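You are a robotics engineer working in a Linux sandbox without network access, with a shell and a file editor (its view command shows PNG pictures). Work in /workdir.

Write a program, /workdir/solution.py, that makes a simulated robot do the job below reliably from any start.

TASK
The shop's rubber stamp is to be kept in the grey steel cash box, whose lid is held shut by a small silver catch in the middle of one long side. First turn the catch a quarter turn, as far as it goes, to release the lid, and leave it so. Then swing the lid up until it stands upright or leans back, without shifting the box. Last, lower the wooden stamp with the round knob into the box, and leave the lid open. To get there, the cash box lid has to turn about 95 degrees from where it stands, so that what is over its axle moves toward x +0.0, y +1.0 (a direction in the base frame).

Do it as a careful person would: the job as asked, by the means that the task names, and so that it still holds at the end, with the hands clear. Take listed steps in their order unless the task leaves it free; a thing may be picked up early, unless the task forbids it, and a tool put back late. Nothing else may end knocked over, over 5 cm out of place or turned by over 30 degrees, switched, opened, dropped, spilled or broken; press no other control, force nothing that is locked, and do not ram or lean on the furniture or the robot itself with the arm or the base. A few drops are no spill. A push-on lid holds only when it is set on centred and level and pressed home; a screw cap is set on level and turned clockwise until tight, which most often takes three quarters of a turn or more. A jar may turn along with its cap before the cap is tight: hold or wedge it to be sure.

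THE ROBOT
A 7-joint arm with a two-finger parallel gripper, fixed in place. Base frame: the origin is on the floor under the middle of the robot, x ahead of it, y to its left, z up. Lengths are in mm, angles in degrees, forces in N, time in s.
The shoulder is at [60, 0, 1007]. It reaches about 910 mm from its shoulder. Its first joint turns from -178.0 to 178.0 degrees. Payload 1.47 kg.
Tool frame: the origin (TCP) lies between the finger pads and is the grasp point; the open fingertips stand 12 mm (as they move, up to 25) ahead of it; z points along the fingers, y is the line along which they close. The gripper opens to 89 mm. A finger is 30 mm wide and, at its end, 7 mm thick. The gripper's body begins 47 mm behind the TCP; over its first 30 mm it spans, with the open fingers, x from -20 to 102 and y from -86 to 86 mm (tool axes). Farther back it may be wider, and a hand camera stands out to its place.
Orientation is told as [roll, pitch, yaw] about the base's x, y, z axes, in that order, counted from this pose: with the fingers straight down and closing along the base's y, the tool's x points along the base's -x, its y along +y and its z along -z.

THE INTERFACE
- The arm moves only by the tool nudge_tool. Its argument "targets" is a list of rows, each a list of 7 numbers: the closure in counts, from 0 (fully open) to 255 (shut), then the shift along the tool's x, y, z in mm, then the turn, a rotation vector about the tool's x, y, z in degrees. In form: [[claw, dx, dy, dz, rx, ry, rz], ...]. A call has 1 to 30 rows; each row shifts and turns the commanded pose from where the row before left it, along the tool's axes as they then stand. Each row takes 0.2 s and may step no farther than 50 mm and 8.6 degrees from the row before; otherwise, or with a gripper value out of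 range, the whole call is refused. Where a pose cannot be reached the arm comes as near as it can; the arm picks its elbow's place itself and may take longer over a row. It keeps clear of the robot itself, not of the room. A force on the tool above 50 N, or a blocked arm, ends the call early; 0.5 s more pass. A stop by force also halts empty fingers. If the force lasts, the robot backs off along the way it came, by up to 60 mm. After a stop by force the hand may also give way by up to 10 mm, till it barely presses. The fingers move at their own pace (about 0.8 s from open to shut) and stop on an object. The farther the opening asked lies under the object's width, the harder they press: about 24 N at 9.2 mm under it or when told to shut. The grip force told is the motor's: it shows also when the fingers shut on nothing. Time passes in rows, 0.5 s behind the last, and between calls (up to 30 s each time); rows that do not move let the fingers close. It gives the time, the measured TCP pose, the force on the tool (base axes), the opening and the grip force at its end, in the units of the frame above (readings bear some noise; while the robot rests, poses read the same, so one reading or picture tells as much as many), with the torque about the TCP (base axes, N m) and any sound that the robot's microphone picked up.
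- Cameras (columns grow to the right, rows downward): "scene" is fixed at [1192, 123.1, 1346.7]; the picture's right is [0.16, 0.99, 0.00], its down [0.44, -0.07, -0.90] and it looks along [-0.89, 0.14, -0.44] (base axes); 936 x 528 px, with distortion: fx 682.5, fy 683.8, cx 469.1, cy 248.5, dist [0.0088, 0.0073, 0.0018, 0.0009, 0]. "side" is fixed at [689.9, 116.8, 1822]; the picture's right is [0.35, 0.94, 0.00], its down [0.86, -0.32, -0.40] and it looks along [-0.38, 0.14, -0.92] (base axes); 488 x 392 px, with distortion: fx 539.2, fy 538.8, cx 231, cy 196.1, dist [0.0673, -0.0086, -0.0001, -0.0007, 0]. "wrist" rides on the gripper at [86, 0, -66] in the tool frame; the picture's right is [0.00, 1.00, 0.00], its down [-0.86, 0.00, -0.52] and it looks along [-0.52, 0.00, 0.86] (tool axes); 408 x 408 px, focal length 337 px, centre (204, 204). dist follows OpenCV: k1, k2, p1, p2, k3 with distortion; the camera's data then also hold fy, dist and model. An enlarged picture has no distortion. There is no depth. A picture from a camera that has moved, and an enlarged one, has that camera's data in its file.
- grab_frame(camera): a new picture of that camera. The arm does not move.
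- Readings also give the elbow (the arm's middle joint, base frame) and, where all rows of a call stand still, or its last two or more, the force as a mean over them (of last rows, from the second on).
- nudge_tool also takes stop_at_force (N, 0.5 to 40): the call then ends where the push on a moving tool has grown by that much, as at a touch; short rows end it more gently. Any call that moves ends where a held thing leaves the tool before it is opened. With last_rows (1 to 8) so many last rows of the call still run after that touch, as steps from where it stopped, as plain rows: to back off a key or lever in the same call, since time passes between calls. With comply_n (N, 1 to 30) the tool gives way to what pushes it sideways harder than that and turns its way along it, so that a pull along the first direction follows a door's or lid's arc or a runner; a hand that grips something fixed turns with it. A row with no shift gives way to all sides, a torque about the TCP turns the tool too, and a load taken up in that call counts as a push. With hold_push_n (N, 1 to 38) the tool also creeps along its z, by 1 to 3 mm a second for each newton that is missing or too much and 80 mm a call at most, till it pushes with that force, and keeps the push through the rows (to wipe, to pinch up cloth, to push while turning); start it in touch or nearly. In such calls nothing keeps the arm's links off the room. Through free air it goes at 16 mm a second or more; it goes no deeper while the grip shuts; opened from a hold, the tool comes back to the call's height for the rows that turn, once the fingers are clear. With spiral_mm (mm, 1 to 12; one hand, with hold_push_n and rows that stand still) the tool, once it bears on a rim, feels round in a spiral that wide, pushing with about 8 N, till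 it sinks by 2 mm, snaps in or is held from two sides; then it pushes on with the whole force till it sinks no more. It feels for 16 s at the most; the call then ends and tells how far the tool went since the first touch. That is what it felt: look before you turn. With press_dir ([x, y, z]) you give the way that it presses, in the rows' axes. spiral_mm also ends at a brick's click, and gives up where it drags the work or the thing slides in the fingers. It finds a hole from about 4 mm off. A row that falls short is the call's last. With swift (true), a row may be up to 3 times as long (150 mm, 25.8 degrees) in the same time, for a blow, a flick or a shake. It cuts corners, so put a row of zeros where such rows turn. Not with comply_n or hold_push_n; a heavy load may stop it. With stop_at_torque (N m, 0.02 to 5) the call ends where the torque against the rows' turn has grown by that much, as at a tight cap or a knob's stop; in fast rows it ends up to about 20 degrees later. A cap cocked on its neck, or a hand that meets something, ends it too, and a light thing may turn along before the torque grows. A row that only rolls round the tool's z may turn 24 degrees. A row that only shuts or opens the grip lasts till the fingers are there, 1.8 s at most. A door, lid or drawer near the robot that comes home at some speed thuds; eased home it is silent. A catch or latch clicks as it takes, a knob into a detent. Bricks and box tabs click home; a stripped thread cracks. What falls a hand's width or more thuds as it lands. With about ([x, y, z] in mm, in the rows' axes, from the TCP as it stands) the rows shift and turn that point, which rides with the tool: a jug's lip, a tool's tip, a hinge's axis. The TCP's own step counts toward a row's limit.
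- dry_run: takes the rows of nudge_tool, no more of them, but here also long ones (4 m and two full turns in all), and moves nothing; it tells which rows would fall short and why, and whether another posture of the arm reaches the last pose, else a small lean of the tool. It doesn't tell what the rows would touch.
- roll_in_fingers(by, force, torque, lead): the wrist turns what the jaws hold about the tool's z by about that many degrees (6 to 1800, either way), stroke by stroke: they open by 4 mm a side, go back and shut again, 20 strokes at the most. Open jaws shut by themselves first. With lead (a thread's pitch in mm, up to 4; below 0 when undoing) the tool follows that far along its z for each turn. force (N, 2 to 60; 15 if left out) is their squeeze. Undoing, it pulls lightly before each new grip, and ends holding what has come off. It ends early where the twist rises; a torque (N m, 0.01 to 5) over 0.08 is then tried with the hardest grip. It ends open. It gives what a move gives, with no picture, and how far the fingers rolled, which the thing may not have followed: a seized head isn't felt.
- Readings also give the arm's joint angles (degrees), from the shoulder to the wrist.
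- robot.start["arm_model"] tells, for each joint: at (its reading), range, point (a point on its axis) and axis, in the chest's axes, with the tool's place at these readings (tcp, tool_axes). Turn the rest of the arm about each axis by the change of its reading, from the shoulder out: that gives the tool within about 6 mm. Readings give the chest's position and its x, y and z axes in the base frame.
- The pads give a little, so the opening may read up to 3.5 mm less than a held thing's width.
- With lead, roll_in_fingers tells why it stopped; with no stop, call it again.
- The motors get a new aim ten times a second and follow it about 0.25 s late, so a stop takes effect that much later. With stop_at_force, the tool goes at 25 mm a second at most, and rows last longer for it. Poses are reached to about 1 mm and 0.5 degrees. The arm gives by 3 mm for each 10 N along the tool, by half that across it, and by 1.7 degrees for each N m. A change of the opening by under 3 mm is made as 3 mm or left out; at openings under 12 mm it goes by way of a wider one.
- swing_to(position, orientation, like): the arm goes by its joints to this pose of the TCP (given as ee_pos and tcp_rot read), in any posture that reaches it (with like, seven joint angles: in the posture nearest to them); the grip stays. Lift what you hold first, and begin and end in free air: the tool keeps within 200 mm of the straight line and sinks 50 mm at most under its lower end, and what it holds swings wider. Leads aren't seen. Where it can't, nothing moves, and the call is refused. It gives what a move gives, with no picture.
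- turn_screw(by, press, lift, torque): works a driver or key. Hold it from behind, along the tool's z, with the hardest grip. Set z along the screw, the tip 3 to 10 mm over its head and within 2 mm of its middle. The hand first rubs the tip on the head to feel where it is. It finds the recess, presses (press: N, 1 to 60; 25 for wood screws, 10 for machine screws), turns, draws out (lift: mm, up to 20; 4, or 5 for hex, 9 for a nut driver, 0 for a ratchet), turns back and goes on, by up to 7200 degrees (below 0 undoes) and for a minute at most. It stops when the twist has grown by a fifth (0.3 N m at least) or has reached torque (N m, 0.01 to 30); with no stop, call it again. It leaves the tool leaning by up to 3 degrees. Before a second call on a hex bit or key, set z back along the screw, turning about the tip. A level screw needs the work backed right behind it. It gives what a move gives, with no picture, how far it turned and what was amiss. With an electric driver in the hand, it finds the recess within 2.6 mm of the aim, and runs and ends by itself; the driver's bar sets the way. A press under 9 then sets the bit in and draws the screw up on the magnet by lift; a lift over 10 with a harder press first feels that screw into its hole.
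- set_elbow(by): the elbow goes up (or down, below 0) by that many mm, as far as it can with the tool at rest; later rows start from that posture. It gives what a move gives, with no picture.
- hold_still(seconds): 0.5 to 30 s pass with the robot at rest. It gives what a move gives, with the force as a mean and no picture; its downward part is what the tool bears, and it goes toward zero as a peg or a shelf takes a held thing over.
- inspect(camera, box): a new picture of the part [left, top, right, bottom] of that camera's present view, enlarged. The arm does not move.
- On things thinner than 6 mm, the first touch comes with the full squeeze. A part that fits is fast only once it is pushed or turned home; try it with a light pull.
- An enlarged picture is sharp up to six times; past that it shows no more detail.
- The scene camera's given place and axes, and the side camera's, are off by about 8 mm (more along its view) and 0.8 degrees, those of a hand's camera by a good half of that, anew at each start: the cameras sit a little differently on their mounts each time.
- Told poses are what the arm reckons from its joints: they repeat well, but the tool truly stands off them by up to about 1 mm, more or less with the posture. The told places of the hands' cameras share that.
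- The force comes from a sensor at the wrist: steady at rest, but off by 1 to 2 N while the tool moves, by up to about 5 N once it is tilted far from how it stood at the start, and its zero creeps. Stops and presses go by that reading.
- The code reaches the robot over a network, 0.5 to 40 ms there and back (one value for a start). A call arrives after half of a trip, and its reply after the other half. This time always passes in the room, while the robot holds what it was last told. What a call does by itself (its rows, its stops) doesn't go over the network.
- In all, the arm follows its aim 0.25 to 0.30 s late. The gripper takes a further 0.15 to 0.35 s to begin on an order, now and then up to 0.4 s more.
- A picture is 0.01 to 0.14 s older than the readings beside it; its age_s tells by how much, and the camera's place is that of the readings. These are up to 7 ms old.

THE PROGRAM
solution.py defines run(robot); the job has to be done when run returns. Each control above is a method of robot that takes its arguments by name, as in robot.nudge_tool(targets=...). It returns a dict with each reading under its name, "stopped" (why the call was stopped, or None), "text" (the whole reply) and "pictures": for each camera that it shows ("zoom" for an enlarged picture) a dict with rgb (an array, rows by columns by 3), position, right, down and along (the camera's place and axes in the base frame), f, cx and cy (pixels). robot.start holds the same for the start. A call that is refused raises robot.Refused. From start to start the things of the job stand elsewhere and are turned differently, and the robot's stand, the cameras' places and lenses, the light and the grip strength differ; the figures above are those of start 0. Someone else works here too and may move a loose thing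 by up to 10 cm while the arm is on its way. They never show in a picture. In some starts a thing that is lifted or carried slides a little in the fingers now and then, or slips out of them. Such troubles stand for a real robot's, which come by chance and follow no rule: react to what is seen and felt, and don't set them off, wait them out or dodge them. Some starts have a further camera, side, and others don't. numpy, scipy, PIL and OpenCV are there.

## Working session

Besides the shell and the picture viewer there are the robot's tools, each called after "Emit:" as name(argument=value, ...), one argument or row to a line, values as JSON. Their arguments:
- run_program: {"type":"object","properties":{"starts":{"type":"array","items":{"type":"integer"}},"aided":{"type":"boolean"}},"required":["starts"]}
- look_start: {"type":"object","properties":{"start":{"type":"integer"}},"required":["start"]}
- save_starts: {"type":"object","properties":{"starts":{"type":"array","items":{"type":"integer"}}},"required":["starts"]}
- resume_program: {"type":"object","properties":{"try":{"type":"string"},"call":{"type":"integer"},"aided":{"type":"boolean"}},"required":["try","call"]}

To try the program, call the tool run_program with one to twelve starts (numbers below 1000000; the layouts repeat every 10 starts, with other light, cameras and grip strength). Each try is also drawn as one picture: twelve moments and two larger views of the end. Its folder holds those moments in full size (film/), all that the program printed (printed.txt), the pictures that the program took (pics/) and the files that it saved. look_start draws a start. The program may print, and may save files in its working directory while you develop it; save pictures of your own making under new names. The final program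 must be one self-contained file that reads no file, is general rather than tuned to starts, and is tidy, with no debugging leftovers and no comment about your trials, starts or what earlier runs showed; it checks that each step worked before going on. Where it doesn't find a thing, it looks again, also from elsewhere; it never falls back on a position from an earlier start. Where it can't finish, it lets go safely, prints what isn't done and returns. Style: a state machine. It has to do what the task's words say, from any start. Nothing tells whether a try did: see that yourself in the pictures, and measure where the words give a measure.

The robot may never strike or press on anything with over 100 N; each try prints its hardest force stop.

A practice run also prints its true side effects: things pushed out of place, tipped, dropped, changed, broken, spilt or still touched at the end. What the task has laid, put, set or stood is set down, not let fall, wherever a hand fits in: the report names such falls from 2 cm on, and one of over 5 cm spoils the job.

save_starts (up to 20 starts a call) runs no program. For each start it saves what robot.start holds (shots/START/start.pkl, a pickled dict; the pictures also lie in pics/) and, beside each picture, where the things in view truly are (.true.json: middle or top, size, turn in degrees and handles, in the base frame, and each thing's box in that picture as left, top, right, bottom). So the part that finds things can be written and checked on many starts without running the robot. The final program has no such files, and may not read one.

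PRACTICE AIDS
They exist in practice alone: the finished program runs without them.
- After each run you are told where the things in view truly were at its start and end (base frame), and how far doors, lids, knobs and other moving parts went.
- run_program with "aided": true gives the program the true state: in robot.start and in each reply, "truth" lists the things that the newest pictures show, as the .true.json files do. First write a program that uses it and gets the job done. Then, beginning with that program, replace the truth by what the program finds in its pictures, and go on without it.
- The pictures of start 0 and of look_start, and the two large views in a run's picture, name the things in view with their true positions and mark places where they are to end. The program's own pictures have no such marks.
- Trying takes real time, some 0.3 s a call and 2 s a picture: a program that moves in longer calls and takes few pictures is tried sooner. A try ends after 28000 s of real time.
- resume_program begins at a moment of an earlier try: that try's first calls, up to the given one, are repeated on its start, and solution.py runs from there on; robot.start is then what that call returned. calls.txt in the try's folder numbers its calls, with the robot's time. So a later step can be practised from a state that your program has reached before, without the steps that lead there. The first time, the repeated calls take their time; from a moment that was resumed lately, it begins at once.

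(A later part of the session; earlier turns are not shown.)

Emit:
run_program(
  starts=[20,21,22,23,24,25,26,27,28,29],
  aided=true,
)

```text
start 20: the program ran to its end; ended at 82 s after 52 calls; force stops 0; side effects: none; picture: runs/009_start20/film.png
truly, at the start (base frame, mm): cash box catch middle [563.0, 307.0, 844.0], turned to 0.0 degrees (shut 0.0, open 90.0); cash box lid middle [558.0, 397.0, 876.0], turned to -0.0 degrees (shut 0.0, open 105.0); souvenir stamp middle [339.0, 395.0, 839.0], turned 28.0 degrees
truly, at the end (base frame, mm): cash box catch middle [568.0, 307.0, 833.0], turned to 90.0 degrees (shut 0.0, open 90.0); cash box lid middle [558.0, 530.0, 934.0], turned to 105.0 degrees (shut 0.0, open 105.0); souvenir stamp middle [532.0, 384.0, 843.0], turned -62.0 degrees; cash box top [560.0, 400.0, 804.0], turned 0.0 degrees; cash box middle [560.0, 401.0, 828.0], turned 0.0 degrees; ink pad lid middle [475.0, 612.0, 815.0], turned to -0.0 degrees (shut 0.0, open 120.0); ink pad middle [475.0, 615.0, 806.0], turned 0.0 degrees
truly, parts that move: cash box catch turns from 0 (shut) to 90 (open) degrees: 0 at the start, 0 to 90 on the way, 90 at the end; cash box lid turns from 0 (shut) to 105 (open) degrees: -0 at the start, -0 to 105 on the way, 105 at the end; ink pad lid turns from 0 (shut) to 120 (open) degrees: -0 at the start, -0 to -0 on the way, -0 at the end; cupboard door turns from 0 (shut) to 108 (open) degrees: 0 at the start, 0 to 0 on the way, 0 at the end; parcel scale tare button slides from 0 (shut) to 2 (open) mm: -0 at the start, -0 to -0 on the way, -0 at the end; bath start key slides from 0 (shut) to 3 (open) mm: -0 at the start, -0 to -0 on the way, -0 at the end; printer power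 switch slides from 0 (shut) to 10 (open) mm: 0 at the start, 0 to 0 on the way, 0 at the end; bath timer dial turns from 0 (shut) to 180 (open) degrees: 0 at the start, 0 to 0 on the way, 0 at the end

start 21: the program ran to its end; ended at 84 s after 52 calls; force stops 0; side effects: none; picture: runs/009_start21/film.png
truly, at the start (base frame, mm): cash box catch middle [513.0, 257.0, 844.0], turned to 0.0 degrees (shut 0.0, open 90.0); cash box lid middle [508.0, 347.0, 876.0], turned to -0.0 degrees (shut 0.0, open 105.0); souvenir stamp middle [246.0, 286.0, 839.0], turned 49.0 degrees
truly, at the end (base frame, mm): cash box catch middle [519.0, 257.0, 833.0], turned to 89.9 degrees (shut 0.0, open 90.0); cash box lid middle [509.0, 480.0, 934.0], turned to 105.0 degrees (shut 0.0, open 105.0); souvenir stamp middle [482.0, 344.0, 843.0], turned -44.0 degrees; cash box top [511.0, 350.0, 804.0], turned 0.0 degrees; cash box middle [511.0, 351.0, 828.0], turned 0.0 degrees; ink pad lid middle [425.0, 562.0, 815.0], turned to -0.0 degrees (shut 0.0, open 120.0); ink pad middle [425.0, 565.0, 806.0], turned 0.0 degrees
truly, parts that move: cash box catch turns from 0 (shut) to 90 (open) degrees: 0 at the start, 0 to 90 on the way, 89.9 at the end; cash box lid turns from 0 (shut) to 105 (open) degrees: -0 at the start, -0 to 105 on the way, 105 at the end; ink pad lid turns from 0 (shut) to 120 (open) degrees: -0 at the start, -0 to -0 on the way, -0 at the end; cupboard door turns from 0 (shut) to 108 (open) degrees: 0 at the start, 0 to 0 on the way, 0 at the end; parcel scale tare button slides from 0 (shut) to 2 (open) mm: -0 at the start, -0 to -0 on the way, -0 at the end; bath start key slides from 0 (shut) to 3 (open) mm: -0 at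 the start, -0 to -0 on the way, -0 at the end; printer power switch slides from 0 (shut) to 10 (open) mm: 0 at the start, 0 to 0 on the way, 0 at the end; bath timer dial turns from 0 (shut) to 180 (open) degrees: 0 at the start, 0 to 0 on the way, 0 at the end

start 22: the program ran to its end; ended at 85 s after 52 calls; force stops 0; side effects: none; picture: runs/009_start22/film.png
truly, at the start (base frame, mm): cash box catch middle [566.0, 221.0, 844.0], turned to 0.0 degrees (shut 0.0, open 90.0); cash box lid middle [542.0, 309.0, 876.0], turned to -0.0 degrees (shut 0.0, open 105.0); souvenir stamp middle [212.0, 351.0, 839.0], turned -33.0 degrees
truly, at the end (base frame, mm): cash box catch middle [575.0, 222.0, 833.0], turned to 89.8 degrees (shut 0.0, open 90.0); cash box lid middle [522.0, 440.0, 934.0], turned to 105.0 degrees (shut 0.0, open 105.0); souvenir stamp middle [518.0, 296.0, 843.0], turned -123.0 degrees; cash box top [549.0, 312.0, 804.0], turned 11.0 degrees; cash box middle [549.0, 314.0, 828.0], turned 11.0 degrees; ink pad lid middle [425.0, 562.0, 815.0], turned to -0.0 degrees (shut 0.0, open 120.0)
truly, parts that move: cash box catch turns from 0 (shut) to 90 (open) degrees: 0 at the start, 0 to 90 on the way, 89.8 at the end; cash box lid turns from 0 (shut) to 105 (open) degrees: -0 at the start, -0 to 105 on the way, 105 at the end; cupboard door turns from 0 (shut) to 108 (open) degrees: 0 at the start, 0 to 0 on the way, 0 at the end; ink pad lid turns from 0 (shut) to 120 (open) degrees: -0 at the start, -0 to -0 on the way, -0 at the end; parcel scale tare button slides from 0 (shut) to 2 (open) mm: -0 at the start, -0 to -0 on the way, -0 at the end; bath start key slides from 0 (shut) to 3 (open) mm: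 -0 at the start, -0 to -0 on the way, -0 at the end; printer power switch slides from 0 (shut) to 10 (open) mm: 0 at the start, 0 to 0 on the way, 0 at the end; print key slides from 0 (shut) to 3 (open) mm: -0 at the start, -0 to -0 on the way, -0 at the end

start 23: the program ran to its end; ended at 83 s after 52 calls; force stops 0; side effects: none; picture: runs/009_start23/film.png
truly, at the start (base frame, mm): cash box catch middle [590.0, 286.0, 844.0], turned to 0.0 degrees (shut 0.0, open 90.0); cash box lid middle [586.0, 376.0, 876.0], turned to -0.0 degrees (shut 0.0, open 105.0); souvenir stamp middle [329.0, 339.0, 839.0], turned 131.0 degrees
truly, at the end (base frame, mm): cash box catch middle [595.0, 286.0, 833.0], turned to 90.0 degrees (shut 0.0, open 90.0); cash box lid middle [588.0, 509.0, 934.0], turned to 105.0 degrees (shut 0.0, open 105.0); souvenir stamp middle [427.0, 348.0, 839.0], turned 108.0 degrees; cash box top [588.0, 379.0, 804.0], turned -1.0 degrees; cash box middle [588.0, 380.0, 828.0], turned -1.0 degrees; ink pad lid middle [475.0, 612.0, 815.0], turned to -0.0 degrees (shut 0.0, open 120.0); ink pad middle [475.0, 615.0, 806.0], turned 0.0 degrees
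truly, parts that move: cash box catch turns from 0 (shut) to 90 (open) degrees: 0 at the start, 0 to 90 on the way, 90 at the end; cash box lid turns from 0 (shut) to 105 (open) degrees: -0 at the start, -0 to 105 on the way, 105 at the end; cupboard door turns from 0 (shut) to 108 (open) degrees: 0 at the start, 0 to 0 on the way, 0 at the end; ink pad lid turns from 0 (shut) to 120 (open) degrees: -0 at the start, -0 to -0 on the way, -0 at the end; parcel scale tare button slides from 0 (shut) to 2 (open) mm: -0 at the start, -0 to -0 on the way, -0 at the end; printer power switch slides from 0 (shut) to 10 (open) mm: 0 at the start, 0 to 0 on the way, 0 at the end; bath start key slides from 0 (shut) to 3 (open) mm: -0 at the start, -0 to -0 on the way, -0 at the end; print key slides from 0 (shut) to 3 (open) mm: -0 at the start, -0 to -0 on the way, -0 at the end

start 24: the program ran to its end; ended at 86 s after 52 calls; force stops 0; side effects: none; picture: runs/009_start24/film.png
truly, at the start (base frame, mm): cash box catch middle [553.0, 266.0, 844.0], turned to 0.0 degrees (shut 0.0, open 90.0); cash box lid middle [560.0, 356.0, 876.0], turned to -0.0 degrees (shut 0.0, open 105.0); souvenir stamp middle [270.0, 440.0, 839.0], turned -29.0 degrees
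truly, at the end (base frame, mm): cash box catch middle [557.0, 266.0, 833.0], turned to 89.6 degrees (shut 0.0, open 90.0); cash box lid middle [578.0, 489.0, 934.0], turned to 105.0 degrees (shut 0.0, open 105.0); souvenir stamp middle [533.0, 351.0, 843.0], turned -119.0 degrees; cash box top [562.0, 359.0, 804.0], turned -8.0 degrees; cash box middle [562.0, 360.0, 828.0], turned -8.0 degrees; ink pad lid middle [475.0, 612.0, 815.0], turned to -0.0 degrees (shut 0.0, open 120.0); ink pad middle [475.0, 615.0, 806.0], turned 0.0 degrees
truly, parts that move: cash box catch turns from 0 (shut) to 90 (open) degrees: 0 at the start, 0 to 90 on the way, 89.6 at the end; cash box lid turns from 0 (shut) to 105 (open) degrees: -0 at the start, -0 to 105 on the way, 105 at the end; cupboard door turns from 0 (shut) to 108 (open) degrees: 0 at the start, 0 to 0 on the way, 0 at the end; ink pad lid turns from 0 (shut) to 120 (open) degrees: -0 at the start, -0 to -0 on the way, -0 at the end; bath start key slides from 0 (shut) to 3 (open) mm: -0 at the start, -0 to -0 on the way, -0 at the end; bath timer dial turns from 0 (shut) to 180 (open) degrees: 0 at the start, 0 to 0 on the way, 0 at the end; bath lid turns from 0 (shut) to 105 (open) degrees: -0 at the start, -0 to -0 on the way, -0 at the end

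start 25: the program ran to its end; ended at 84 s after 52 calls; force stops 0; side effects: none; picture: runs/009_start25/film.png
truly, at the start (base frame, mm): cash box catch middle [617.0, 294.0, 844.0], turned to 0.0 degrees (shut 0.0, open 90.0); cash box lid middle [629.0, 384.0, 876.0], turned to -0.0 degrees (shut 0.0, open 105.0); souvenir stamp middle [375.0, 332.0, 839.0], turned 84.0 degrees
truly, at the end (base frame, mm): cash box catch middle [620.0, 293.0, 833.0], turned to 90.0 degrees (shut 0.0, open 90.0); cash box lid middle [653.0, 514.0, 934.0], turned to 105.0 degrees (shut 0.0, open 105.0); souvenir stamp middle [599.0, 378.0, 843.0], turned -4.0 degrees; cash box top [630.0, 386.0, 804.0], turned -11.0 degrees; cash box middle [630.0, 387.0, 828.0], turned -11.0 degrees; ink pad lid middle [525.0, 612.0, 815.0], turned to -0.0 degrees (shut 0.0, open 120.0); ink pad middle [525.0, 615.0, 806.0], turned 0.0 degrees
truly, parts that move: cash box catch turns from 0 (shut) to 90 (open) degrees: 0 at the start, 0 to 90 on the way, 90 at the end; cash box lid turns from 0 (shut) to 105 (open) degrees: -0 at the start, -0 to 105 on the way, 105 at the end; ink pad lid turns from 0 (shut) to 120 (open) degrees: -0 at the start, -0 to -0 on the way, -0 at the end; cupboard door turns from 0 (shut) to 108 (open) degrees: 0 at the start, 0 to 0 on the way, 0 at the end; parcel scale tare button slides from 0 (shut) to 2 (open) mm: -0 at the start, -0 to -0 on the way, -0 at the end; bath start key slides from 0 (shut) to 3 (open) mm: -0 at the start, -0 to -0 on the way, -0 at the end; printer power switch slides from 0 (shut) to 10 (open) mm: 0 at the start, 0 to 0 on the way, 0 at the end; print key slides from 0 (shut) to 3 (open) mm: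 -0 at the start, -0 to -0 on the way, -0 at the end

start 26: the program ran to its end; ended at 82 s after 52 calls; force stops 0; side effects: none; picture: runs/009_start26/film.png
truly, at the start (base frame, mm): cash box catch middle [563.0, 257.0, 844.0], turned to 0.0 degrees (shut 0.0, open 90.0); cash box lid middle [558.0, 347.0, 876.0], turned to -0.0 degrees (shut 0.0, open 105.0); souvenir stamp middle [343.0, 319.0, 839.0], turned 11.0 degrees
truly, at the end (base frame, mm): cash box catch middle [567.0, 257.0, 833.0], turned to 90.0 degrees (shut 0.0, open 90.0); cash box lid middle [558.0, 480.0, 934.0], turned to 105.0 degrees (shut 0.0, open 105.0); souvenir stamp middle [530.0, 341.0, 843.0], turned -79.0 degrees; cash box top [559.0, 350.0, 804.0], turned 0.0 degrees; cash box middle [559.0, 351.0, 828.0], turned 0.0 degrees; ink pad lid middle [475.0, 562.0, 815.0], turned to -0.0 degrees (shut 0.0, open 120.0); ink pad middle [475.0, 565.0, 806.0], turned 0.0 degrees
truly, parts that move: cash box catch turns from 0 (shut) to 90 (open) degrees: 0 at the start, 0 to 90 on the way, 90 at the end; cash box lid turns from 0 (shut) to 105 (open) degrees: -0 at the start, -0 to 105 on the way, 105 at the end; ink pad lid turns from 0 (shut) to 120 (open) degrees: -0 at the start, -0 to -0 on the way, -0 at the end; cupboard door turns from 0 (shut) to 108 (open) degrees: 0 at the start, 0 to 0 on the way, 0 at the end; parcel scale tare button slides from 0 (shut) to 2 (open) mm: -0 at the start, -0 to -0 on the way, -0 at the end; bath start key slides from 0 (shut) to 3 (open) mm: -0 at the start, -0 to -0 on the way, -0 at the end; printer power switch slides from 0 (shut) to 10 (open) mm: 0 at the start, 0 to 0 on the way, 0 at the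 end; bath timer dial turns from 0 (shut) to 180 (open) degrees: 0 at the start, 0 to 0 on the way, 0 at the end

start 27: the program ran to its end; ended at 82 s after 52 calls; force stops 0; side effects: none; picture: runs/009_start27/film.png
truly, at the start (base frame, mm): cash box catch middle [468.0, 368.0, 844.0], turned to 0.0 degrees (shut 0.0, open 90.0); cash box lid middle [473.0, 458.0, 876.0], turned to -0.0 degrees (shut 0.0, open 105.0); souvenir stamp middle [219.0, 460.0, 839.0], turned -17.0 degrees
truly, at the end (base frame, mm): cash box catch middle [473.0, 367.0, 833.0], turned to 90.0 degrees (shut 0.0, open 90.0); cash box lid middle [488.0, 591.0, 934.0], turned to 105.0 degrees (shut 0.0, open 105.0); souvenir stamp middle [445.0, 454.0, 843.0], turned -106.0 degrees; cash box top [475.0, 461.0, 804.0], turned -6.0 degrees; cash box middle [475.0, 462.0, 828.0], turned -6.0 degrees; ink pad lid middle [425.0, 662.0, 815.0], turned to -0.0 degrees (shut 0.0, open 120.0); ink pad middle [425.0, 665.0, 806.0], turned 0.0 degrees
truly, parts that move: cash box catch turns from 0 (shut) to 90 (open) degrees: 0 at the start, 0 to 90 on the way, 90 at the end; cash box lid turns from 0 (shut) to 105 (open) degrees: -0 at the start, -0 to 105 on the way, 105 at the end; ink pad lid turns from 0 (shut) to 120 (open) degrees: -0 at the start, -0 to -0 on the way, -0 at the end; cupboard door turns from 0 (shut) to 108 (open) degrees: 0 at the start, 0 to 0 on the way, 0 at the end; top stock unit drawer slides from 0 (shut) to 515 (open) mm: 0 at the start, 0 to 0 on the way, 0 at the end; bath start key slides from 0 (shut) to 3 (open) mm: -0 at the start, -0 to -0 on the way, -0 at the end; bath timer dial turns from 0 (shut) to 180 (open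) degrees: 0 at the start, 0 to 0 on the way, 0 at the end; printer power switch slides from 0 (shut) to 10 (open) mm: 0 at the start, 0 to 0 on the way, 0 at the end

start 28: the program ran to its end; ended at 82 s after 52 calls; force stops 0; side effects: none; picture: runs/009_start28/film.png
truly, at the start (base frame, mm): cash box catch middle [519.0, 305.0, 844.0], turned to 0.0 degrees (shut 0.0, open 90.0); cash box lid middle [539.0, 394.0, 876.0], turned to -0.0 degrees (shut 0.0, open 105.0); souvenir stamp middle [312.0, 356.0, 839.0], turned -10.0 degrees; ink bottle cap middle [-80.0, 645.0, 946.0], turned 10.0 degrees; glass pen middle [-56.0, 458.0, 829.0], turned 0.0 degrees
truly, at the end (base frame, mm): cash box catch middle [524.0, 304.0, 833.0], turned to 90.0 degrees (shut 0.0, open 90.0); cash box lid middle [575.0, 522.0, 934.0], turned to 105.0 degrees (shut 0.0, open 105.0); souvenir stamp middle [511.0, 395.0, 843.0], turned -100.0 degrees; cash box top [542.0, 396.0, 804.0], turned -15.0 degrees; cash box middle [542.0, 397.0, 828.0], turned -15.0 degrees; ink pad lid middle [475.0, 612.0, 815.0], turned to -0.0 degrees (shut 0.0, open 120.0); ink pad middle [475.0, 615.0, 806.0], turned 0.0 degrees
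truly, parts that move: cash box catch turns from 0 (shut) to 90 (open) degrees: 0 at the start, 0 to 90 on the way, 90 at the end; cash box lid turns from 0 (shut) to 105 (open) degrees: -0 at the start, -0 to 105 on the way, 105 at the end; ink pad lid turns from 0 (shut) to 120 (open) degrees: -0 at the start, -0 to -0 on the way, -0 at the end; cupboard door turns from 0 (shut) to 108 (open) degrees: 0 at the start, 0 to 0 on the way, 0 at the end; top stock unit drawer slides from 0 (shut) to 515 (open) mm: 0 at the start, 0 to 0 on the way, 0 at the end; bath start key slides from 0 (shut) to 3 (open) mm: -0 at the start, -0 to -0 on the way, -0 at the end; bath timer dial turns from 0 (shut) to 180 (open) degrees: 0 at the start, 0 to 0 on the way, 0 at the end; printer power switch slides from 0 (shut) to 10 (open) mm: 0 at the start, 0 to 0 on the way, 0 at the end

start 29: the program ran to its end; ended at 82 s after 52 calls; force stops 0; side effects: none; picture: runs/009_start29/film.png
truly, at the start (base frame, mm): cash box catch middle [563.0, 257.0, 844.0], turned to 0.0 degrees (shut 0.0, open 90.0); cash box lid middle [558.0, 347.0, 876.0], turned to -0.0 degrees (shut 0.0, open 105.0); souvenir stamp middle [260.0, 286.0, 839.0], turned -104.0 degrees; cash box middle [560.0, 351.0, 828.0], turned 0.0 degrees
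truly, at the end (base frame, mm): cash box catch middle [567.0, 257.0, 833.0], turned to 90.0 degrees (shut 0.0, open 90.0); cash box lid middle [558.0, 480.0, 934.0], turned to 105.0 degrees (shut 0.0, open 105.0); souvenir stamp middle [530.0, 341.0, 843.0], turned 166.0 degrees; cash box top [560.0, 350.0, 804.0], turned 0.0 degrees; cash box middle [560.0, 351.0, 828.0], turned 0.0 degrees; ink pad lid middle [475.0, 562.0, 815.0], turned to -0.0 degrees (shut 0.0, open 120.0)
truly, parts that move: cash box catch turns from 0 (shut) to 90 (open) degrees: 0 at the start, 0 to 90 on the way, 90 at the end; cash box lid turns from 0 (shut) to 105 (open) degrees: -0 at the start, -0 to 105 on the way, 105 at the end; ink pad lid turns from 0 (shut) to 120 (open) degrees: -0 at the start, -0 to -0 on the way, -0 at the end; cupboard door turns from 0 (shut) to 108 (open) degrees: 0 at the start, 0 to 0 on the way, 0 at the end; parcel scale tare button slides from 0 (shut) to 2 (open) mm: -0 at the start, -0 to -0 on the way, -0 at the end; bath start key slides from 0 (shut) to 3 (open) mm: -0 at the start, -0 to -0 on the way, -0 at the end; printer power switch slides from 0 (shut) to 10 (open) mm: 0 at the start, 0 to 0 on the way, 0 at the end; bath timer dial turns from 0 (shut) to 180 (open) degrees: 0 at the start, 0 to 0 on the way, 0 at the end
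```

```bash
cd /workdir; for r in 20 21 22 23 24 25 26 27 28 29; do echo -n "$r: "; grep TRUTH runs/009_start$r/trace.txt | sed -n 5,13p | grep -oE "'lid', [-0-9.]+" | cut -d' ' -f2 | tr '\n' ' '; grep -oE "'(sound|heard|out of reach|stopped)[^}]{0,80}" runs/009_start$r/trace.txt | tr '\n' '|'; echo; done; grep TRUTH runs/009_start22/trace.txt | grep -oE "\('', 0, [^)]*" | cut -c8- | head -14| tr '\n' ' '; echo;  sed -E "s/ el \[[^]]*\]//; s/ q \[[^]]*\]//; s/ F \[[^]]*\]//; s/mean force/mf/" runs/009_start22/trace.txt | grep '^  t' | sed -n 8,20p;  sed -E "s/ el \[[^]]*\]//; s/ q \[[^]]*\]//; s/ F \[[^]]*\]//; s/ T \[[^]]*\]//;s/\('catch[^)]*\), //; s/\('lid[^)]*\), //;s/, \('', [^)]*\)//g; s/mean force/mf/" runs/009_start23/trace.txt | grep -v '^   err'| cut -c1-200 | tail -n 26 | head -14
```

```text
20: -0.0 9.8 59.7 83.1 85.2 95.6 104.9 105.0 105.0 'stopped in row 14': "the force on the tool changed by as much as was asked; the command|
21: -0.0 9.9 60.0 83.4 85.6 95.6 105.0 105.0 105.0 'stopped in row 12': "the force on the tool changed by as much as was asked; the command|
22: -0.0 9.9 60.1 83.6 86.2 97.1 105.0 105.0 105.0 'stopped in row 18': "the force on the tool changed by as much as was asked; the command|
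23: -0.0 9.9 59.7 83.1 85.3 95.2 105.0 105.0 105.0 'stopped in row 10': 'the held thing left the tool; the commanded pose is now the measur|
24: -0.0 9.9 59.8 83.4 85.5 95.5 104.8 105.0 105.0 'stopped in row 18': "the force on the tool changed by as much as was asked; the command|
25: -0.0 9.8 60.4 83.8 86.0 95.8 105.0 105.0 105.0 'stopped in row 17': "the force on the tool changed by as much as was asked; the command|
26: -0.0 10.1 60.2 83.6 85.8 96.0 105.0 105.0 105.0 'stopped in row 16': "the force on the tool changed by as much as was asked; the command|
27: -0.0 9.8 60.1 83.5 85.7 95.7 105.0 105.0 105.0 'stopped in row 18': "the force on the tool changed by as much as was asked; the command|
28: -0.0 10.0 60.3 83.7 85.9 95.9 105.0 105.0 105.0 'stopped in row 16': "the force on the tool changed by as much as was asked; the command|
29: -0.0 9.9 60.3 83.7 85.6 95.8 105.0 105.0 105.0 'stopped in row 16': "the force on the tool changed by as much as was asked; the command|
 [543.0, 313.0, 828.0]  [544.0, 313.0, 828.0]  [544.0, 313.0, 828.0]  [544.0, 313.0, 828.0]  [544.0, 313.0, 828.0]  [544.0, 313.0, 828.0]  [544.0, 313.0, 828.0]  [544.0, 313.0, 828.0]  [544.0, 313.0, 828.0]  [544.0, 313.0, 828.0]  [544.0, 313.0, 828.0]  [544.0, 313.0, 828.0]  [544.0, 313.0, 828.0]  [544.0, 313.0, 828.0] 
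  t 14.2 [568.9, 194.9, 836.1] [149.4, 90.0, 71.6] T [0.11, 0.08, 0.06] w 6.1 27.9 None {'mf': [-1.63, 0.07, -0.36]}
  t 18.2 [569.6, 194.6, 836.1] [-90.1, 6.2, -167.5] T [0.1, 0.03, 0.03] w 6.1 28.0 None {'mf': [0.0, 0.28, -0.6]}
  t 19.9 [569.7, 194.6, 836.1] [-90.1, -0.4, -167.5] T [0.23, -0.69, 0.06] w 6.1 27.9 None {'mf': [-0.53, 0.54, -0.34]}
  t 20.6 [569.7, 194.6, 836.1] [-90.1, 0.2, -167.5] T [0.1, 0.03, 0.04] w 6.1 27.4 None {}
  t 21.8 [569.6, 194.6, 836.1] [-90.1, 0.2, -167.5] T [0.1, 0.03, 0.04] w 20.9 0.0 None {'mf': [0.21, 0.33, -0.31]}
  t 22.5 [575.4, 166.4, 836.2] [-90.1, 0.2, -167.4] T [0.15, 0.04, 0.05] w 20.9 0.1 None {}
  t 23.6 [534.1, 90.2, 859.2] [-90.0, 0.2, -167.7] T [0.09, 0.02, -0.01] w 20.9 0.0 None {}
  t 24.8 [516.7, 168.2, 859.5] [-90.1, 0.2, -167.7] T [0.1, 0.02, -0.01] w 20.9 0.0 None {}
  t 26.5 [512.0, 190.1, 859.3] [-90.1, 0.2, -167.6] T [0.13, 0.03, 0.01] w 20.9 0.1 None {}
  t 28.1 [512.0, 190.1, 859.3] [-90.1, 0.2, -167.6] T [0.13, 0.02, 0.01] w 10.6 0.0 None {'mf': [-0.11, 0.29, -0.53]}
  t 30.2 [511.3, 192.9, 895.4] [-81.4, 0.2, -167.9] T [0.03, 0.04, 0.0] w 11.0 1.4 None {'mf': [-0.15, -0.75, -2.27]}
  t 36.1 [489.8, 290.5, 1029.1] [-37.5, 0.1, -167.7] T [0.01, -0.02, 0.0] w 11.0 0.3 None {'mf': [0.01, -0.41, -0.54]}
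  t 39.2 [474.5, 360.9, 1051.9] [-17.8, 0.4, -167.6] T [-0.02, 0.03, 0.02] w 10.6 0.4 None {'mf': [0.06, 0.56, -0.11]}
  t 50.8 [587.5, 288.3, 1070.7] [0.3, 44.7, -90.6] w 88.9 0.0 None {}
    TRUTH [('stamp', 0, [329.0, 339.0, 839.0])]
  t 52.7 [487.8, 168.5, 993.0] [-0.3, 77.6, -56.4] w 88.9 0.0 None {}
  t 54.9 [349.8, 207.1, 1123.2] [0.3, 54.5, -80.6] w 88.9 0.1 None {}
    TRUTH [('stamp', 0, [329.0, 339.0, 839.0])]
  t 57.3 [329.3, 339.3, 923.3] [0.2, -0.4, -90.9] w 69.8 0.1 None {}
    TRUTH [('stamp', 0, [329.0, 339.0, 839.0])]
  t 58.2 [329.2, 338.9, 923.4] [0.2, -0.3, -90.9] w 69.8 0.1 None {'mf': [-0.03, 0.1, -0.09]}
  t 61.0 [329.8, 338.6, 872.6] [0.2, -0.3, -90.9] w 54.7 0.1 None {}
    TRUTH [('stamp', 0, [329.0, 339.0, 839.0])]
  t 63.0 [330.0, 338.5, 872.8] [0.2, -0.3, -90.9] w 28.4 28.3 None {'mf': [0.06, -0.02, 0.36]}
    TRUTH [('stamp', 1, [330.0, 339.0, 839.0])]
  t 65.4 [329.9, 338.7, 942.5] [0.2, -0.3, -90.9] w 28.4 28.2 None {'mf': [-0.33, 0.03, -0.61]}
    TRUTH [('stamp', 0, [330.0, 339.0, 906.0])]
```

```bash
cd /workdir; sed -E "s/ el \[[^]]*\]//; s/ q \[[^]]*\]//; s/ T \[[^]]*\]//;s/\('catch[^)]*\), //; s/\('lid[^)]*\), //;s/, \('', None[^)]*\)//g; s/mean force/mf/" runs/009_start22/trace.txt | grep -v '^   err'| cut -c1-160 | tail -n 14 | head -6; grep -A1 "left the tool" runs/009_start23/trace.txt | cut -c1-700; python3 - <<'E'
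import pickle,cv2,numpy as np
rows=[]
for s in range(20,30):
    L=pickle.load(open(f'/workdir/runs/009_start{s}/log.pkl','rb'))
    rows.append(np.hstack([cv2.resize(L[i]['pic']['rgb'][...,::-1],(310,310),interpolation=cv2.INTER_AREA) for i in (6,7,8)]))
cv2.imwrite('/workdir/dev/g.png',np.hstack([np.vstack(rows[:5]),np.vstack(rows[5:])]))
E
```

```text
  t 67.3 [212.3, 350.6, 942.0] [0.3, 0.0, -77.3] F [0.0, 0.0, -0.6] w 28.5 27.9 None {'mf': [-0.02, -0.08, -0.44]}
    TRUTH [('stamp', 1, [212.0, 352.0, 909.0]), ('', 0, [544.0, 313.0, 828.0])]
  t 72.1 [517.3, 295.3, 943.1] [-0.1, 0.1, -167.4] F [0.1, -0.2, -1.0] w 28.5 27.6 None {}
    TRUTH [('stamp', 1, [519.0, 296.0, 910.0]), ('', 0, [549.0, 314.0, 828.0])]
  t 74.2 [517.6, 295.0, 890.8] [-0.1, 0.2, -167.4] F [-0.2, 0.1, -0.7] w 28.5 27.8 None {'mf': [-0.01, 0.27, -0.79]}
    TRUTH [('stamp', 1, [519.0, 295.0, 858.0]), ('', 0, [549.0, 314.0, 828.0])]
  t 68.0 [467.9, 357.0, 942.4] [0.4, -0.3, -145.0] F [-0.1, 0.2, 0.0] T [0.01, -0.02, 0.0] w 0.0 22.2 q [-79.8, -37.8, 104.9, 99.7, 37.7, 73.3, -18.8] el [76.0, 196.1, 1230.0] stopped in row 10: the held thing left the tool; the commanded pose is now the measured one {'stopped in row 10': 'the held thing left the tool; the commanded pose is now the measured one'}
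    TRUTH [('catch', 90.0, [587.0, 289.0, 836.0]), ('lid', 105.0, [589.0, 465.0, 853.0]), ('stamp', 0, [427.0, 348.0, 839.0]), ('', 0, [588.0, 380.0, 828.0])]
```

View /workdir/dev/g.png

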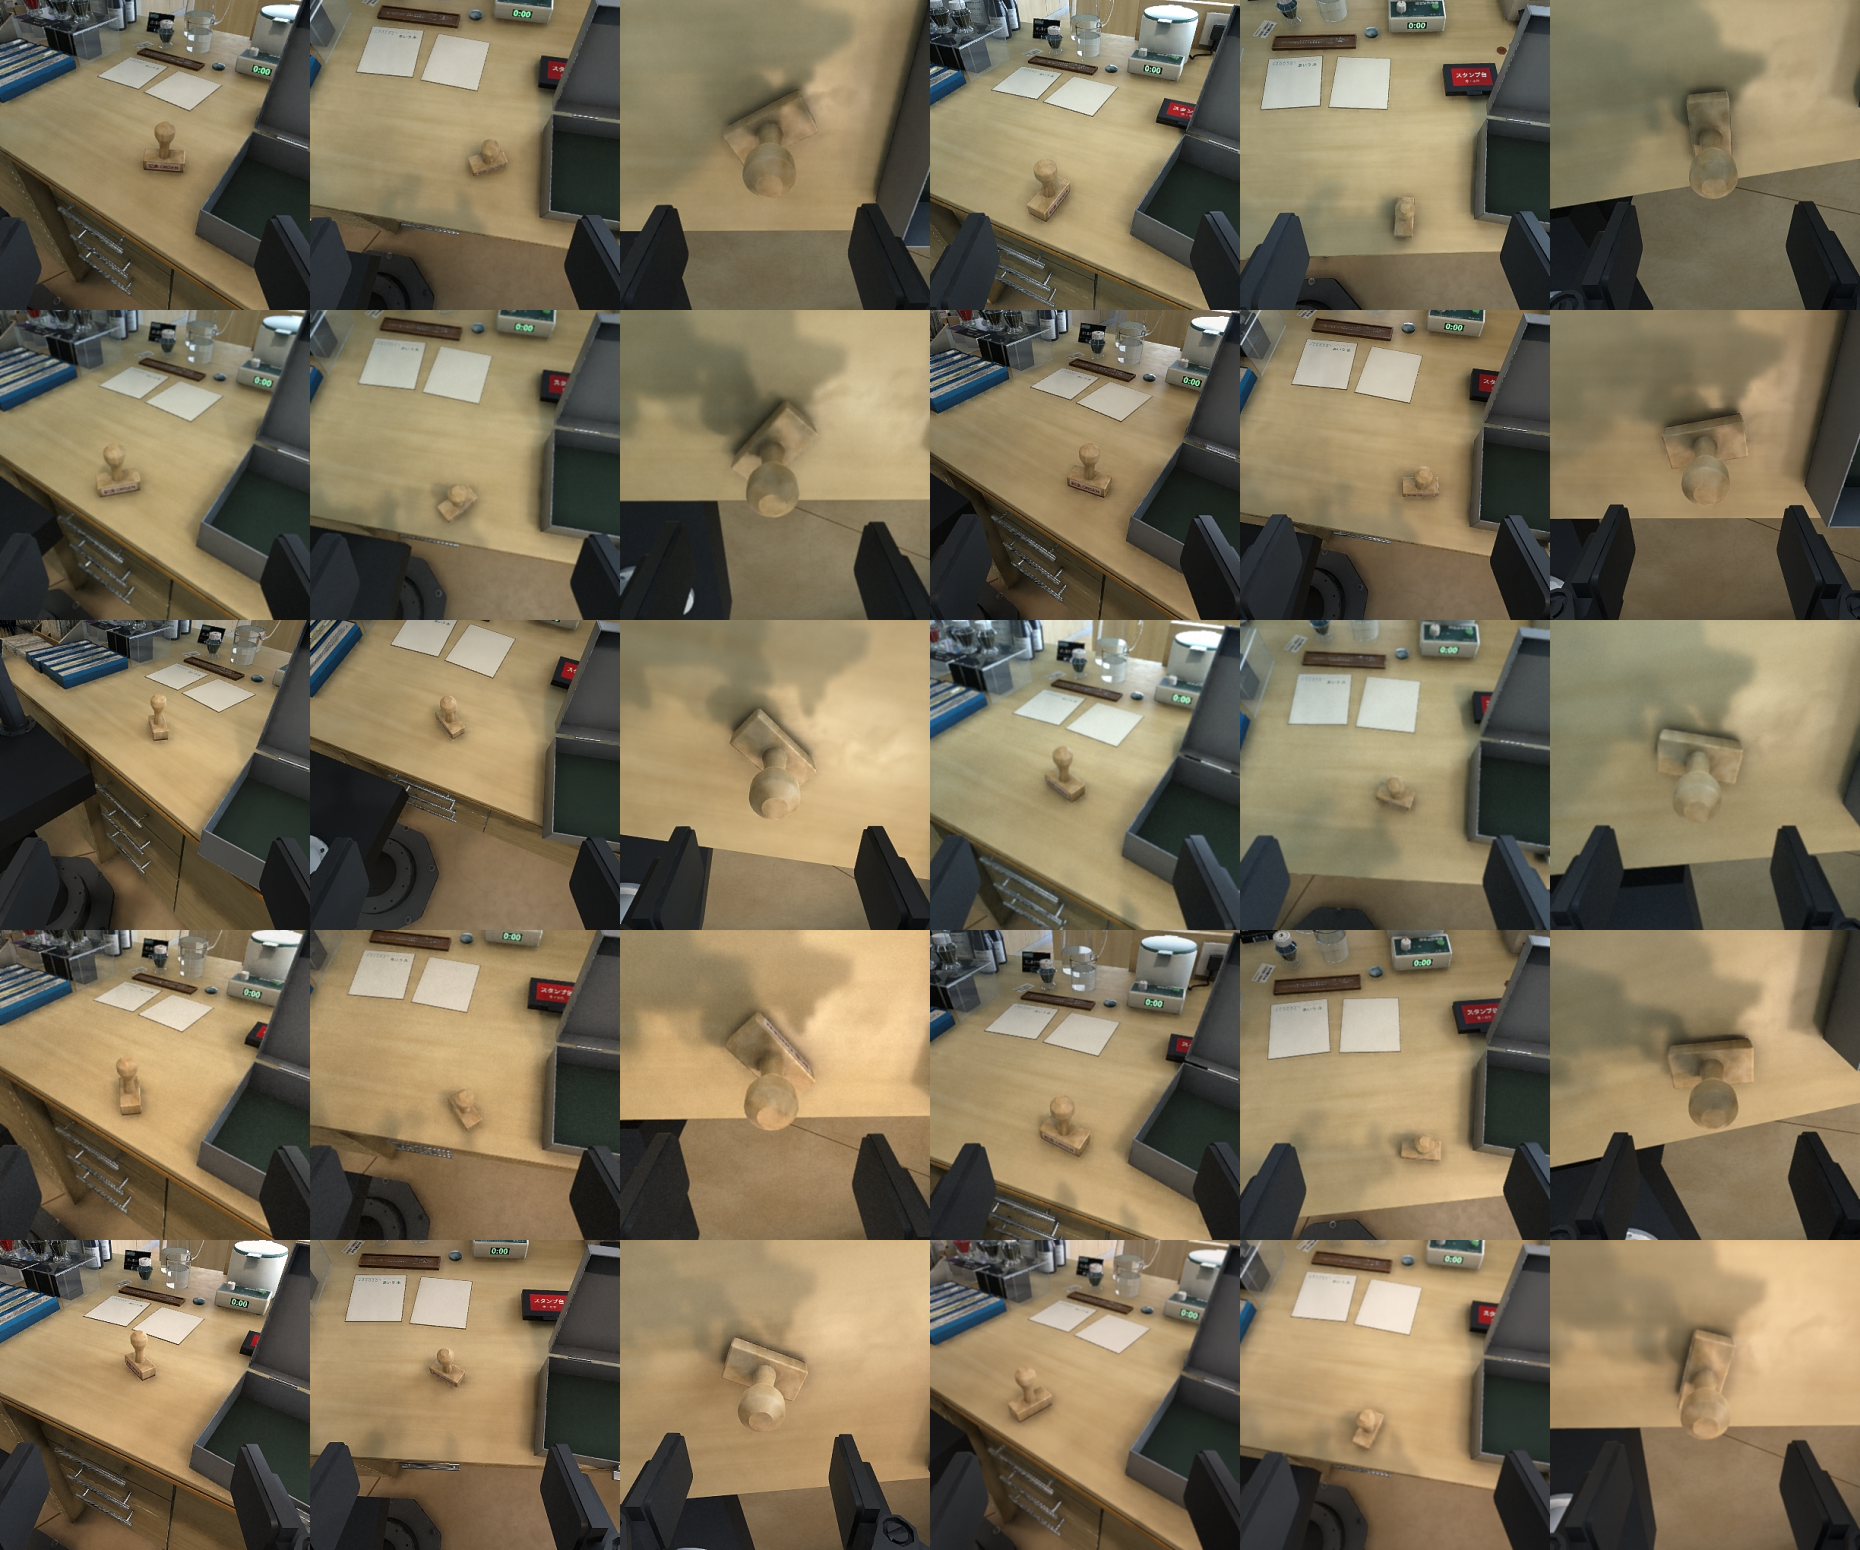

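```bash
cd /workdir; cat > dev/v0.py <<'E'
import numpy as np,cv2,pickle
from scipy.spatial.transform import Rotation as Rot
from scipy.optimize import least_squares
def rot(ax,d): return Rot.from_rotvec(np.radians(d)*np.array(ax,float)).as_matrix()
X,Y,Z=np.eye(3)
def cam(p,h):
    A=np.array([p['right'],p['down'],p['along']])
    return p['position']+h[:3]@A, Rot.from_rotvec(np.radians(h[3:])).as_matrix()@A
def proj(p,h,P):
    c,A=cam(p,h); d=(P-c)@A.T
    return d[...,:2]/d[...,2:]*p['f']+[p['cx']-.5,p['cy']-.5]
def samp(im,uv): return cv2.remap(im,uv[...,0].astype(np.float32),uv[...,1].astype(np.float32),cv2.INTER_CUBIC,borderMode=cv2.BORDER_REPLICATE)
E=[]
for sx in(-1,1):
    E+=[((sx,-1,1),(sx,1,1),0),((-1,sx,1),(1,sx,1),0),((sx,-1,0),(sx,-1,1),0)]
E+=[((-1,-1,0),(1,-1,0),0),((-1,-1,0),(1,-1,0),1)]
U=[];Tn=[];K=[];ID=[]
for i,(a,b,k) in enumerate(E):
    a,b=np.array(a,float),np.array(b,float);n=int(np.linalg.norm((b-a)*[125,85,75])/6)
    for t in (np.arange(n)+.5)/n:
        u=a+(b-a)*t
        if u[1]==-1 and -.75<u[0]<.25: continue
        U.append(u);Tn.append((b-a)/np.linalg.norm(b-a));K.append(k);ID.append(i)
U,Tn,K,ID=map(np.array,(U,Tn,K,ID))
def pts(b,d): return (U*d[:3]+np.outer(K,[0,0,d[3]]))@rot(Z,b[3]).T+b[:3]
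def measure(p,h,b,d,rng):
    im=cv2.GaussianBlur(np.log(p['rgb'].astype(np.float32)+20),(0,0),1.0)
    P=pts(b,d);uv=proj(p,h,P);t=proj(p,h,P+Tn@rot(Z,b[3]).T)-uv;t/=np.linalg.norm(t,axis=1)[:,None];n=t[:,::-1]*[1,-1]
    s=np.arange(-rng-2,rng+2.01,.25)
    pr=np.mean([samp(im,(uv+k*t)[:,None]+s[None,:,None]*n[:,None]) for k in(-3,-1.5,0,1.5,3)],0)
    df=pr[:,12:-4]-pr[:,4:-12]
    g=np.hypot(df.mean(2),2*(df[...,0]-df[...,2]))
    r=(pr[:,16:]+pr[:,:-16]-2*pr[:,8:-8]).mean(2)
    g=np.where(K[:,None]==1,r,g);s=s[8:-8]
    j=g.argmax(1);ok=(j>0)&(j<len(s)-1)&(g.max(1)>.05)&(uv>5).all(1)&(uv[:,0]<402)&(uv[:,1]<245)
    return uv+s[j][:,None]*n,n,ok
def truthbox(t):
    T={x['name']:x for x in t};c,l=np.array(T['cash box catch']['pivot']),np.array(T['cash box lid']['pivot'])
    d=l-c; yaw=np.degrees(np.arctan2(-d[0],d[1])); return np.r_[c-rot(Z,yaw)@[0,-90,36],yaw]
if __name__=='__main__':
  np.set_printoptions(precision=2,suppress=True,linewidth=200)
  for s in range(20,30):
    L=pickle.load(open(f'/workdir/runs/009_start{s}/log.pkl','rb'));V=[L[i]['pic'] for i in range(4)]
    b0=truthbox(L[0]['truth']);x=np.r_[b0,np.zeros(6),125,85,75,53.]
    for rng in (9,5,3,2,2):
        M=[measure(p,x[4:10],x[:4],x[10:],rng) for p in V]
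        def f(x,sep=False):
            r=[((proj(p,x[4:10],pts(x[:4],x[10:]))-m)*n).sum(1)[ok] for p,(m,n,ok) in zip(V,M)]
            return r if sep else np.concatenate(r+[x[4:7]/3*.3,x[7:10]/.3*.3])
        x=least_squares(f,x,loss='soft_l1',f_scale=.3).x
    print(s,x[:4]-b0,x[4:10],x[10:],np.median(abs(f(x))).round(2))
    if s<22:
      for r,(m,n,ok) in zip(f(x,1),M): print('   ',{int(i):round(float(np.median(r[ID[ok]==i])),2) for i in set(ID[ok])})
    pickle.dump(x,open(f'/workdir/dev/fit{s}.pkl','wb'))
E
python3 dev/v0.py
```

```text
20 [ -4.31  20.4  -14.38  -0.75] [ 3.89  7.05 78.76 -3.66  1.41 -0.38] [107.31  70.8   66.63  45.28] 0.24
    {3: -0.04, 4: -0.0}
    {5: -0.01, 6: 0.54, 7: -0.71}
    {0: -0.0, 1: 0.02, 3: 0.58, 4: 0.1, 5: 0.47, 6: -0.43, 7: 0.19}
    {1: -0.54, 4: 1.61, 7: 0.06}
21 [-0.48 -1.22  1.72  0.11] [-1.07 -4.32  6.15  0.3  -0.3   0.13] [124.87  83.84  80.81  53.56] 0.25
    {0: -0.5, 3: 0.0, 4: -0.0}
    {0: 0.28, 1: 0.29, 4: -0.01, 5: -0.13, 6: -0.01, 7: -0.74}
    {0: 0.24, 1: 0.38, 2: 0.24, 3: 0.24, 4: 0.02, 5: -0.73, 6: 0.01, 7: 0.25}
    {0: -0.36, 1: -0.0, 3: 0.53, 4: -0.23, 7: -0.01}
22 [-1.15  0.04  2.07  0.28] [-0.58 -4.21  5.25  0.42  0.34 -0.18] [123.5   83.16  79.67  52.75] 0.25
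23 [ 3.05 10.71 -9.27 -2.04] [-6.88 14.2  22.08 -2.96 -1.36 -2.02] [127.    83.26  77.8   49.52] 0.31
24 [ 0.15 -0.35  0.82  0.13] [ 7.86 -0.8  -9.33  0.61  0.17  0.57] [124.63  83.8   80.92  53.36] 0.24
25 [-0.42  0.4   1.29  0.18] [-4.5  -2.36 -2.29  0.01  0.13 -0.47] [124.42  83.35  80.56  52.98] 0.25
26 [ 0.45 -1.57  0.28 -0.03] [ 0.63  1.75 -9.32  0.17  0.14  0.21] [125.84  84.54  81.46  53.68] 0.25
27 [ 0.23 -1.75  2.13  0.19] [ 4.04 -3.02 -8.42  0.25 -0.14  0.19] [126.04  85.01  81.96  54.1 ] 0.28
28 [-1.48 -0.29  0.67 -0.28] [-4.12 -1.56  5.52  0.2   0.07 -0.11] [123.03  82.36  79.25  52.53] 0.26
29 [-0.29 -1.38  1.44  0.01] [-0.01 -0.22 -3.19 -0.23 -0.18 -0.34] [124.85  84.18  80.93  53.6 ] 0.25
```

```bash
cd /workdir; sed -i 's/125,85,75,53\.\]/125,84,81,53.]/; s/for rng in (9,5,3,2,2)/for rng in (14,9,5,3,2,2)/' dev/v0.py; python3 dev/v0.py; cd dev; python3 - <<'E'
from v0 import *
out=[]
for s in (21,24):
    L=pickle.load(open(f'/workdir/runs/009_start{s}/log.pkl','rb'));x=pickle.load(open(f'fit{s}.pkl','rb'))
    row=[]
    for i in (0,1,3,4):
        p=L[i]['pic'];im=cv2.resize(p['rgb'][...,::-1],None,fx=2.3,fy=2.3,interpolation=cv2.INTER_CUBIC)
        for u in proj(p,x[4:10],pts(x[:4],x[10:])): cv2.circle(im,tuple(((u+.5)*2.3-.5).round().astype(int)),1,(0,0,255),-1)
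        row.append(im)
    out.append(row)
cv2.imwrite('g.png',np.vstack([np.hstack(out[0][:2]),np.hstack(out[1][2:])]))
E
```

```text
20 [-0.3  -0.44  1.18 -0.06] [ 1.51 -1.45  9.18  0.21 -0.47 -0.45] [124.58  83.22  80.78  53.32] 0.23
    {0: -0.24, 3: 0.03, 4: 0.01}
    {0: 0.03, 1: 0.22, 4: -0.21, 5: 0.01, 6: 0.23, 7: -0.03}
    {0: 0.24, 1: -0.24, 2: 0.05, 3: 0.02, 4: -0.01, 5: -0.27, 6: -0.01, 7: -0.01}
    {0: -0.22, 1: 0.71, 3: -0.15, 4: 0.14, 6: -0.29, 7: 0.02}
21 [-0.46 -1.21  1.71  0.11] [-1.19 -4.32  6.32  0.3  -0.32  0.13] [124.82  83.81  80.77  53.55] 0.25
    {0: -0.26, 3: 0.01, 4: -0.0}
    {0: 0.24, 1: 0.37, 4: -0.02, 5: -0.05, 6: -0.02, 7: -0.74}
    {0: 0.25, 1: 0.38, 2: 0.26, 3: 0.01, 4: 0.24, 5: -0.79, 6: -0.0, 7: 0.27}
    {0: -0.31, 1: 0.01, 3: 0.48, 4: -0.01, 7: 0.02}
22 [-1.22  0.11  2.02  0.28] [-0.53 -4.27  5.76  0.41  0.36 -0.18] [123.36  83.07  79.59  52.7 ] 0.25
23 [ 0.56  0.3   0.98 -0.17] [ 2.22 -0.78 13.5   0.03  0.19  0.07] [124.    83.08  80.1   53.41] 0.25
24 [ 0.14 -0.35  0.81  0.12] [ 7.79 -0.8  -9.34  0.61  0.16  0.57] [124.64  83.79  80.93  53.34] 0.24
25 [-0.43  0.42  1.25  0.16] [-4.7  -2.36 -2.23  0.01  0.1  -0.48] [124.41  83.33  80.55  52.98] 0.25
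26 [ 0.45 -1.56  0.3  -0.01] [ 0.59  1.74 -9.39  0.17  0.14  0.22] [125.87  84.56  81.48  53.7 ] 0.26
27 [ 0.19 -1.65  2.06  0.19] [ 3.8  -3.06 -7.76  0.25 -0.17  0.18] [125.86  84.87  81.86  54.07] 0.28
28 [-1.47 -0.35  0.7  -0.28] [-4.04 -1.62  5.04  0.21  0.09 -0.1 ] [123.19  82.4   79.38  52.62] 0.27
29 [-0.26 -1.34  1.42  0.01] [ 0.   -0.26 -2.69 -0.23 -0.18 -0.34] [124.7   84.1   80.8   53.55] 0.27
```

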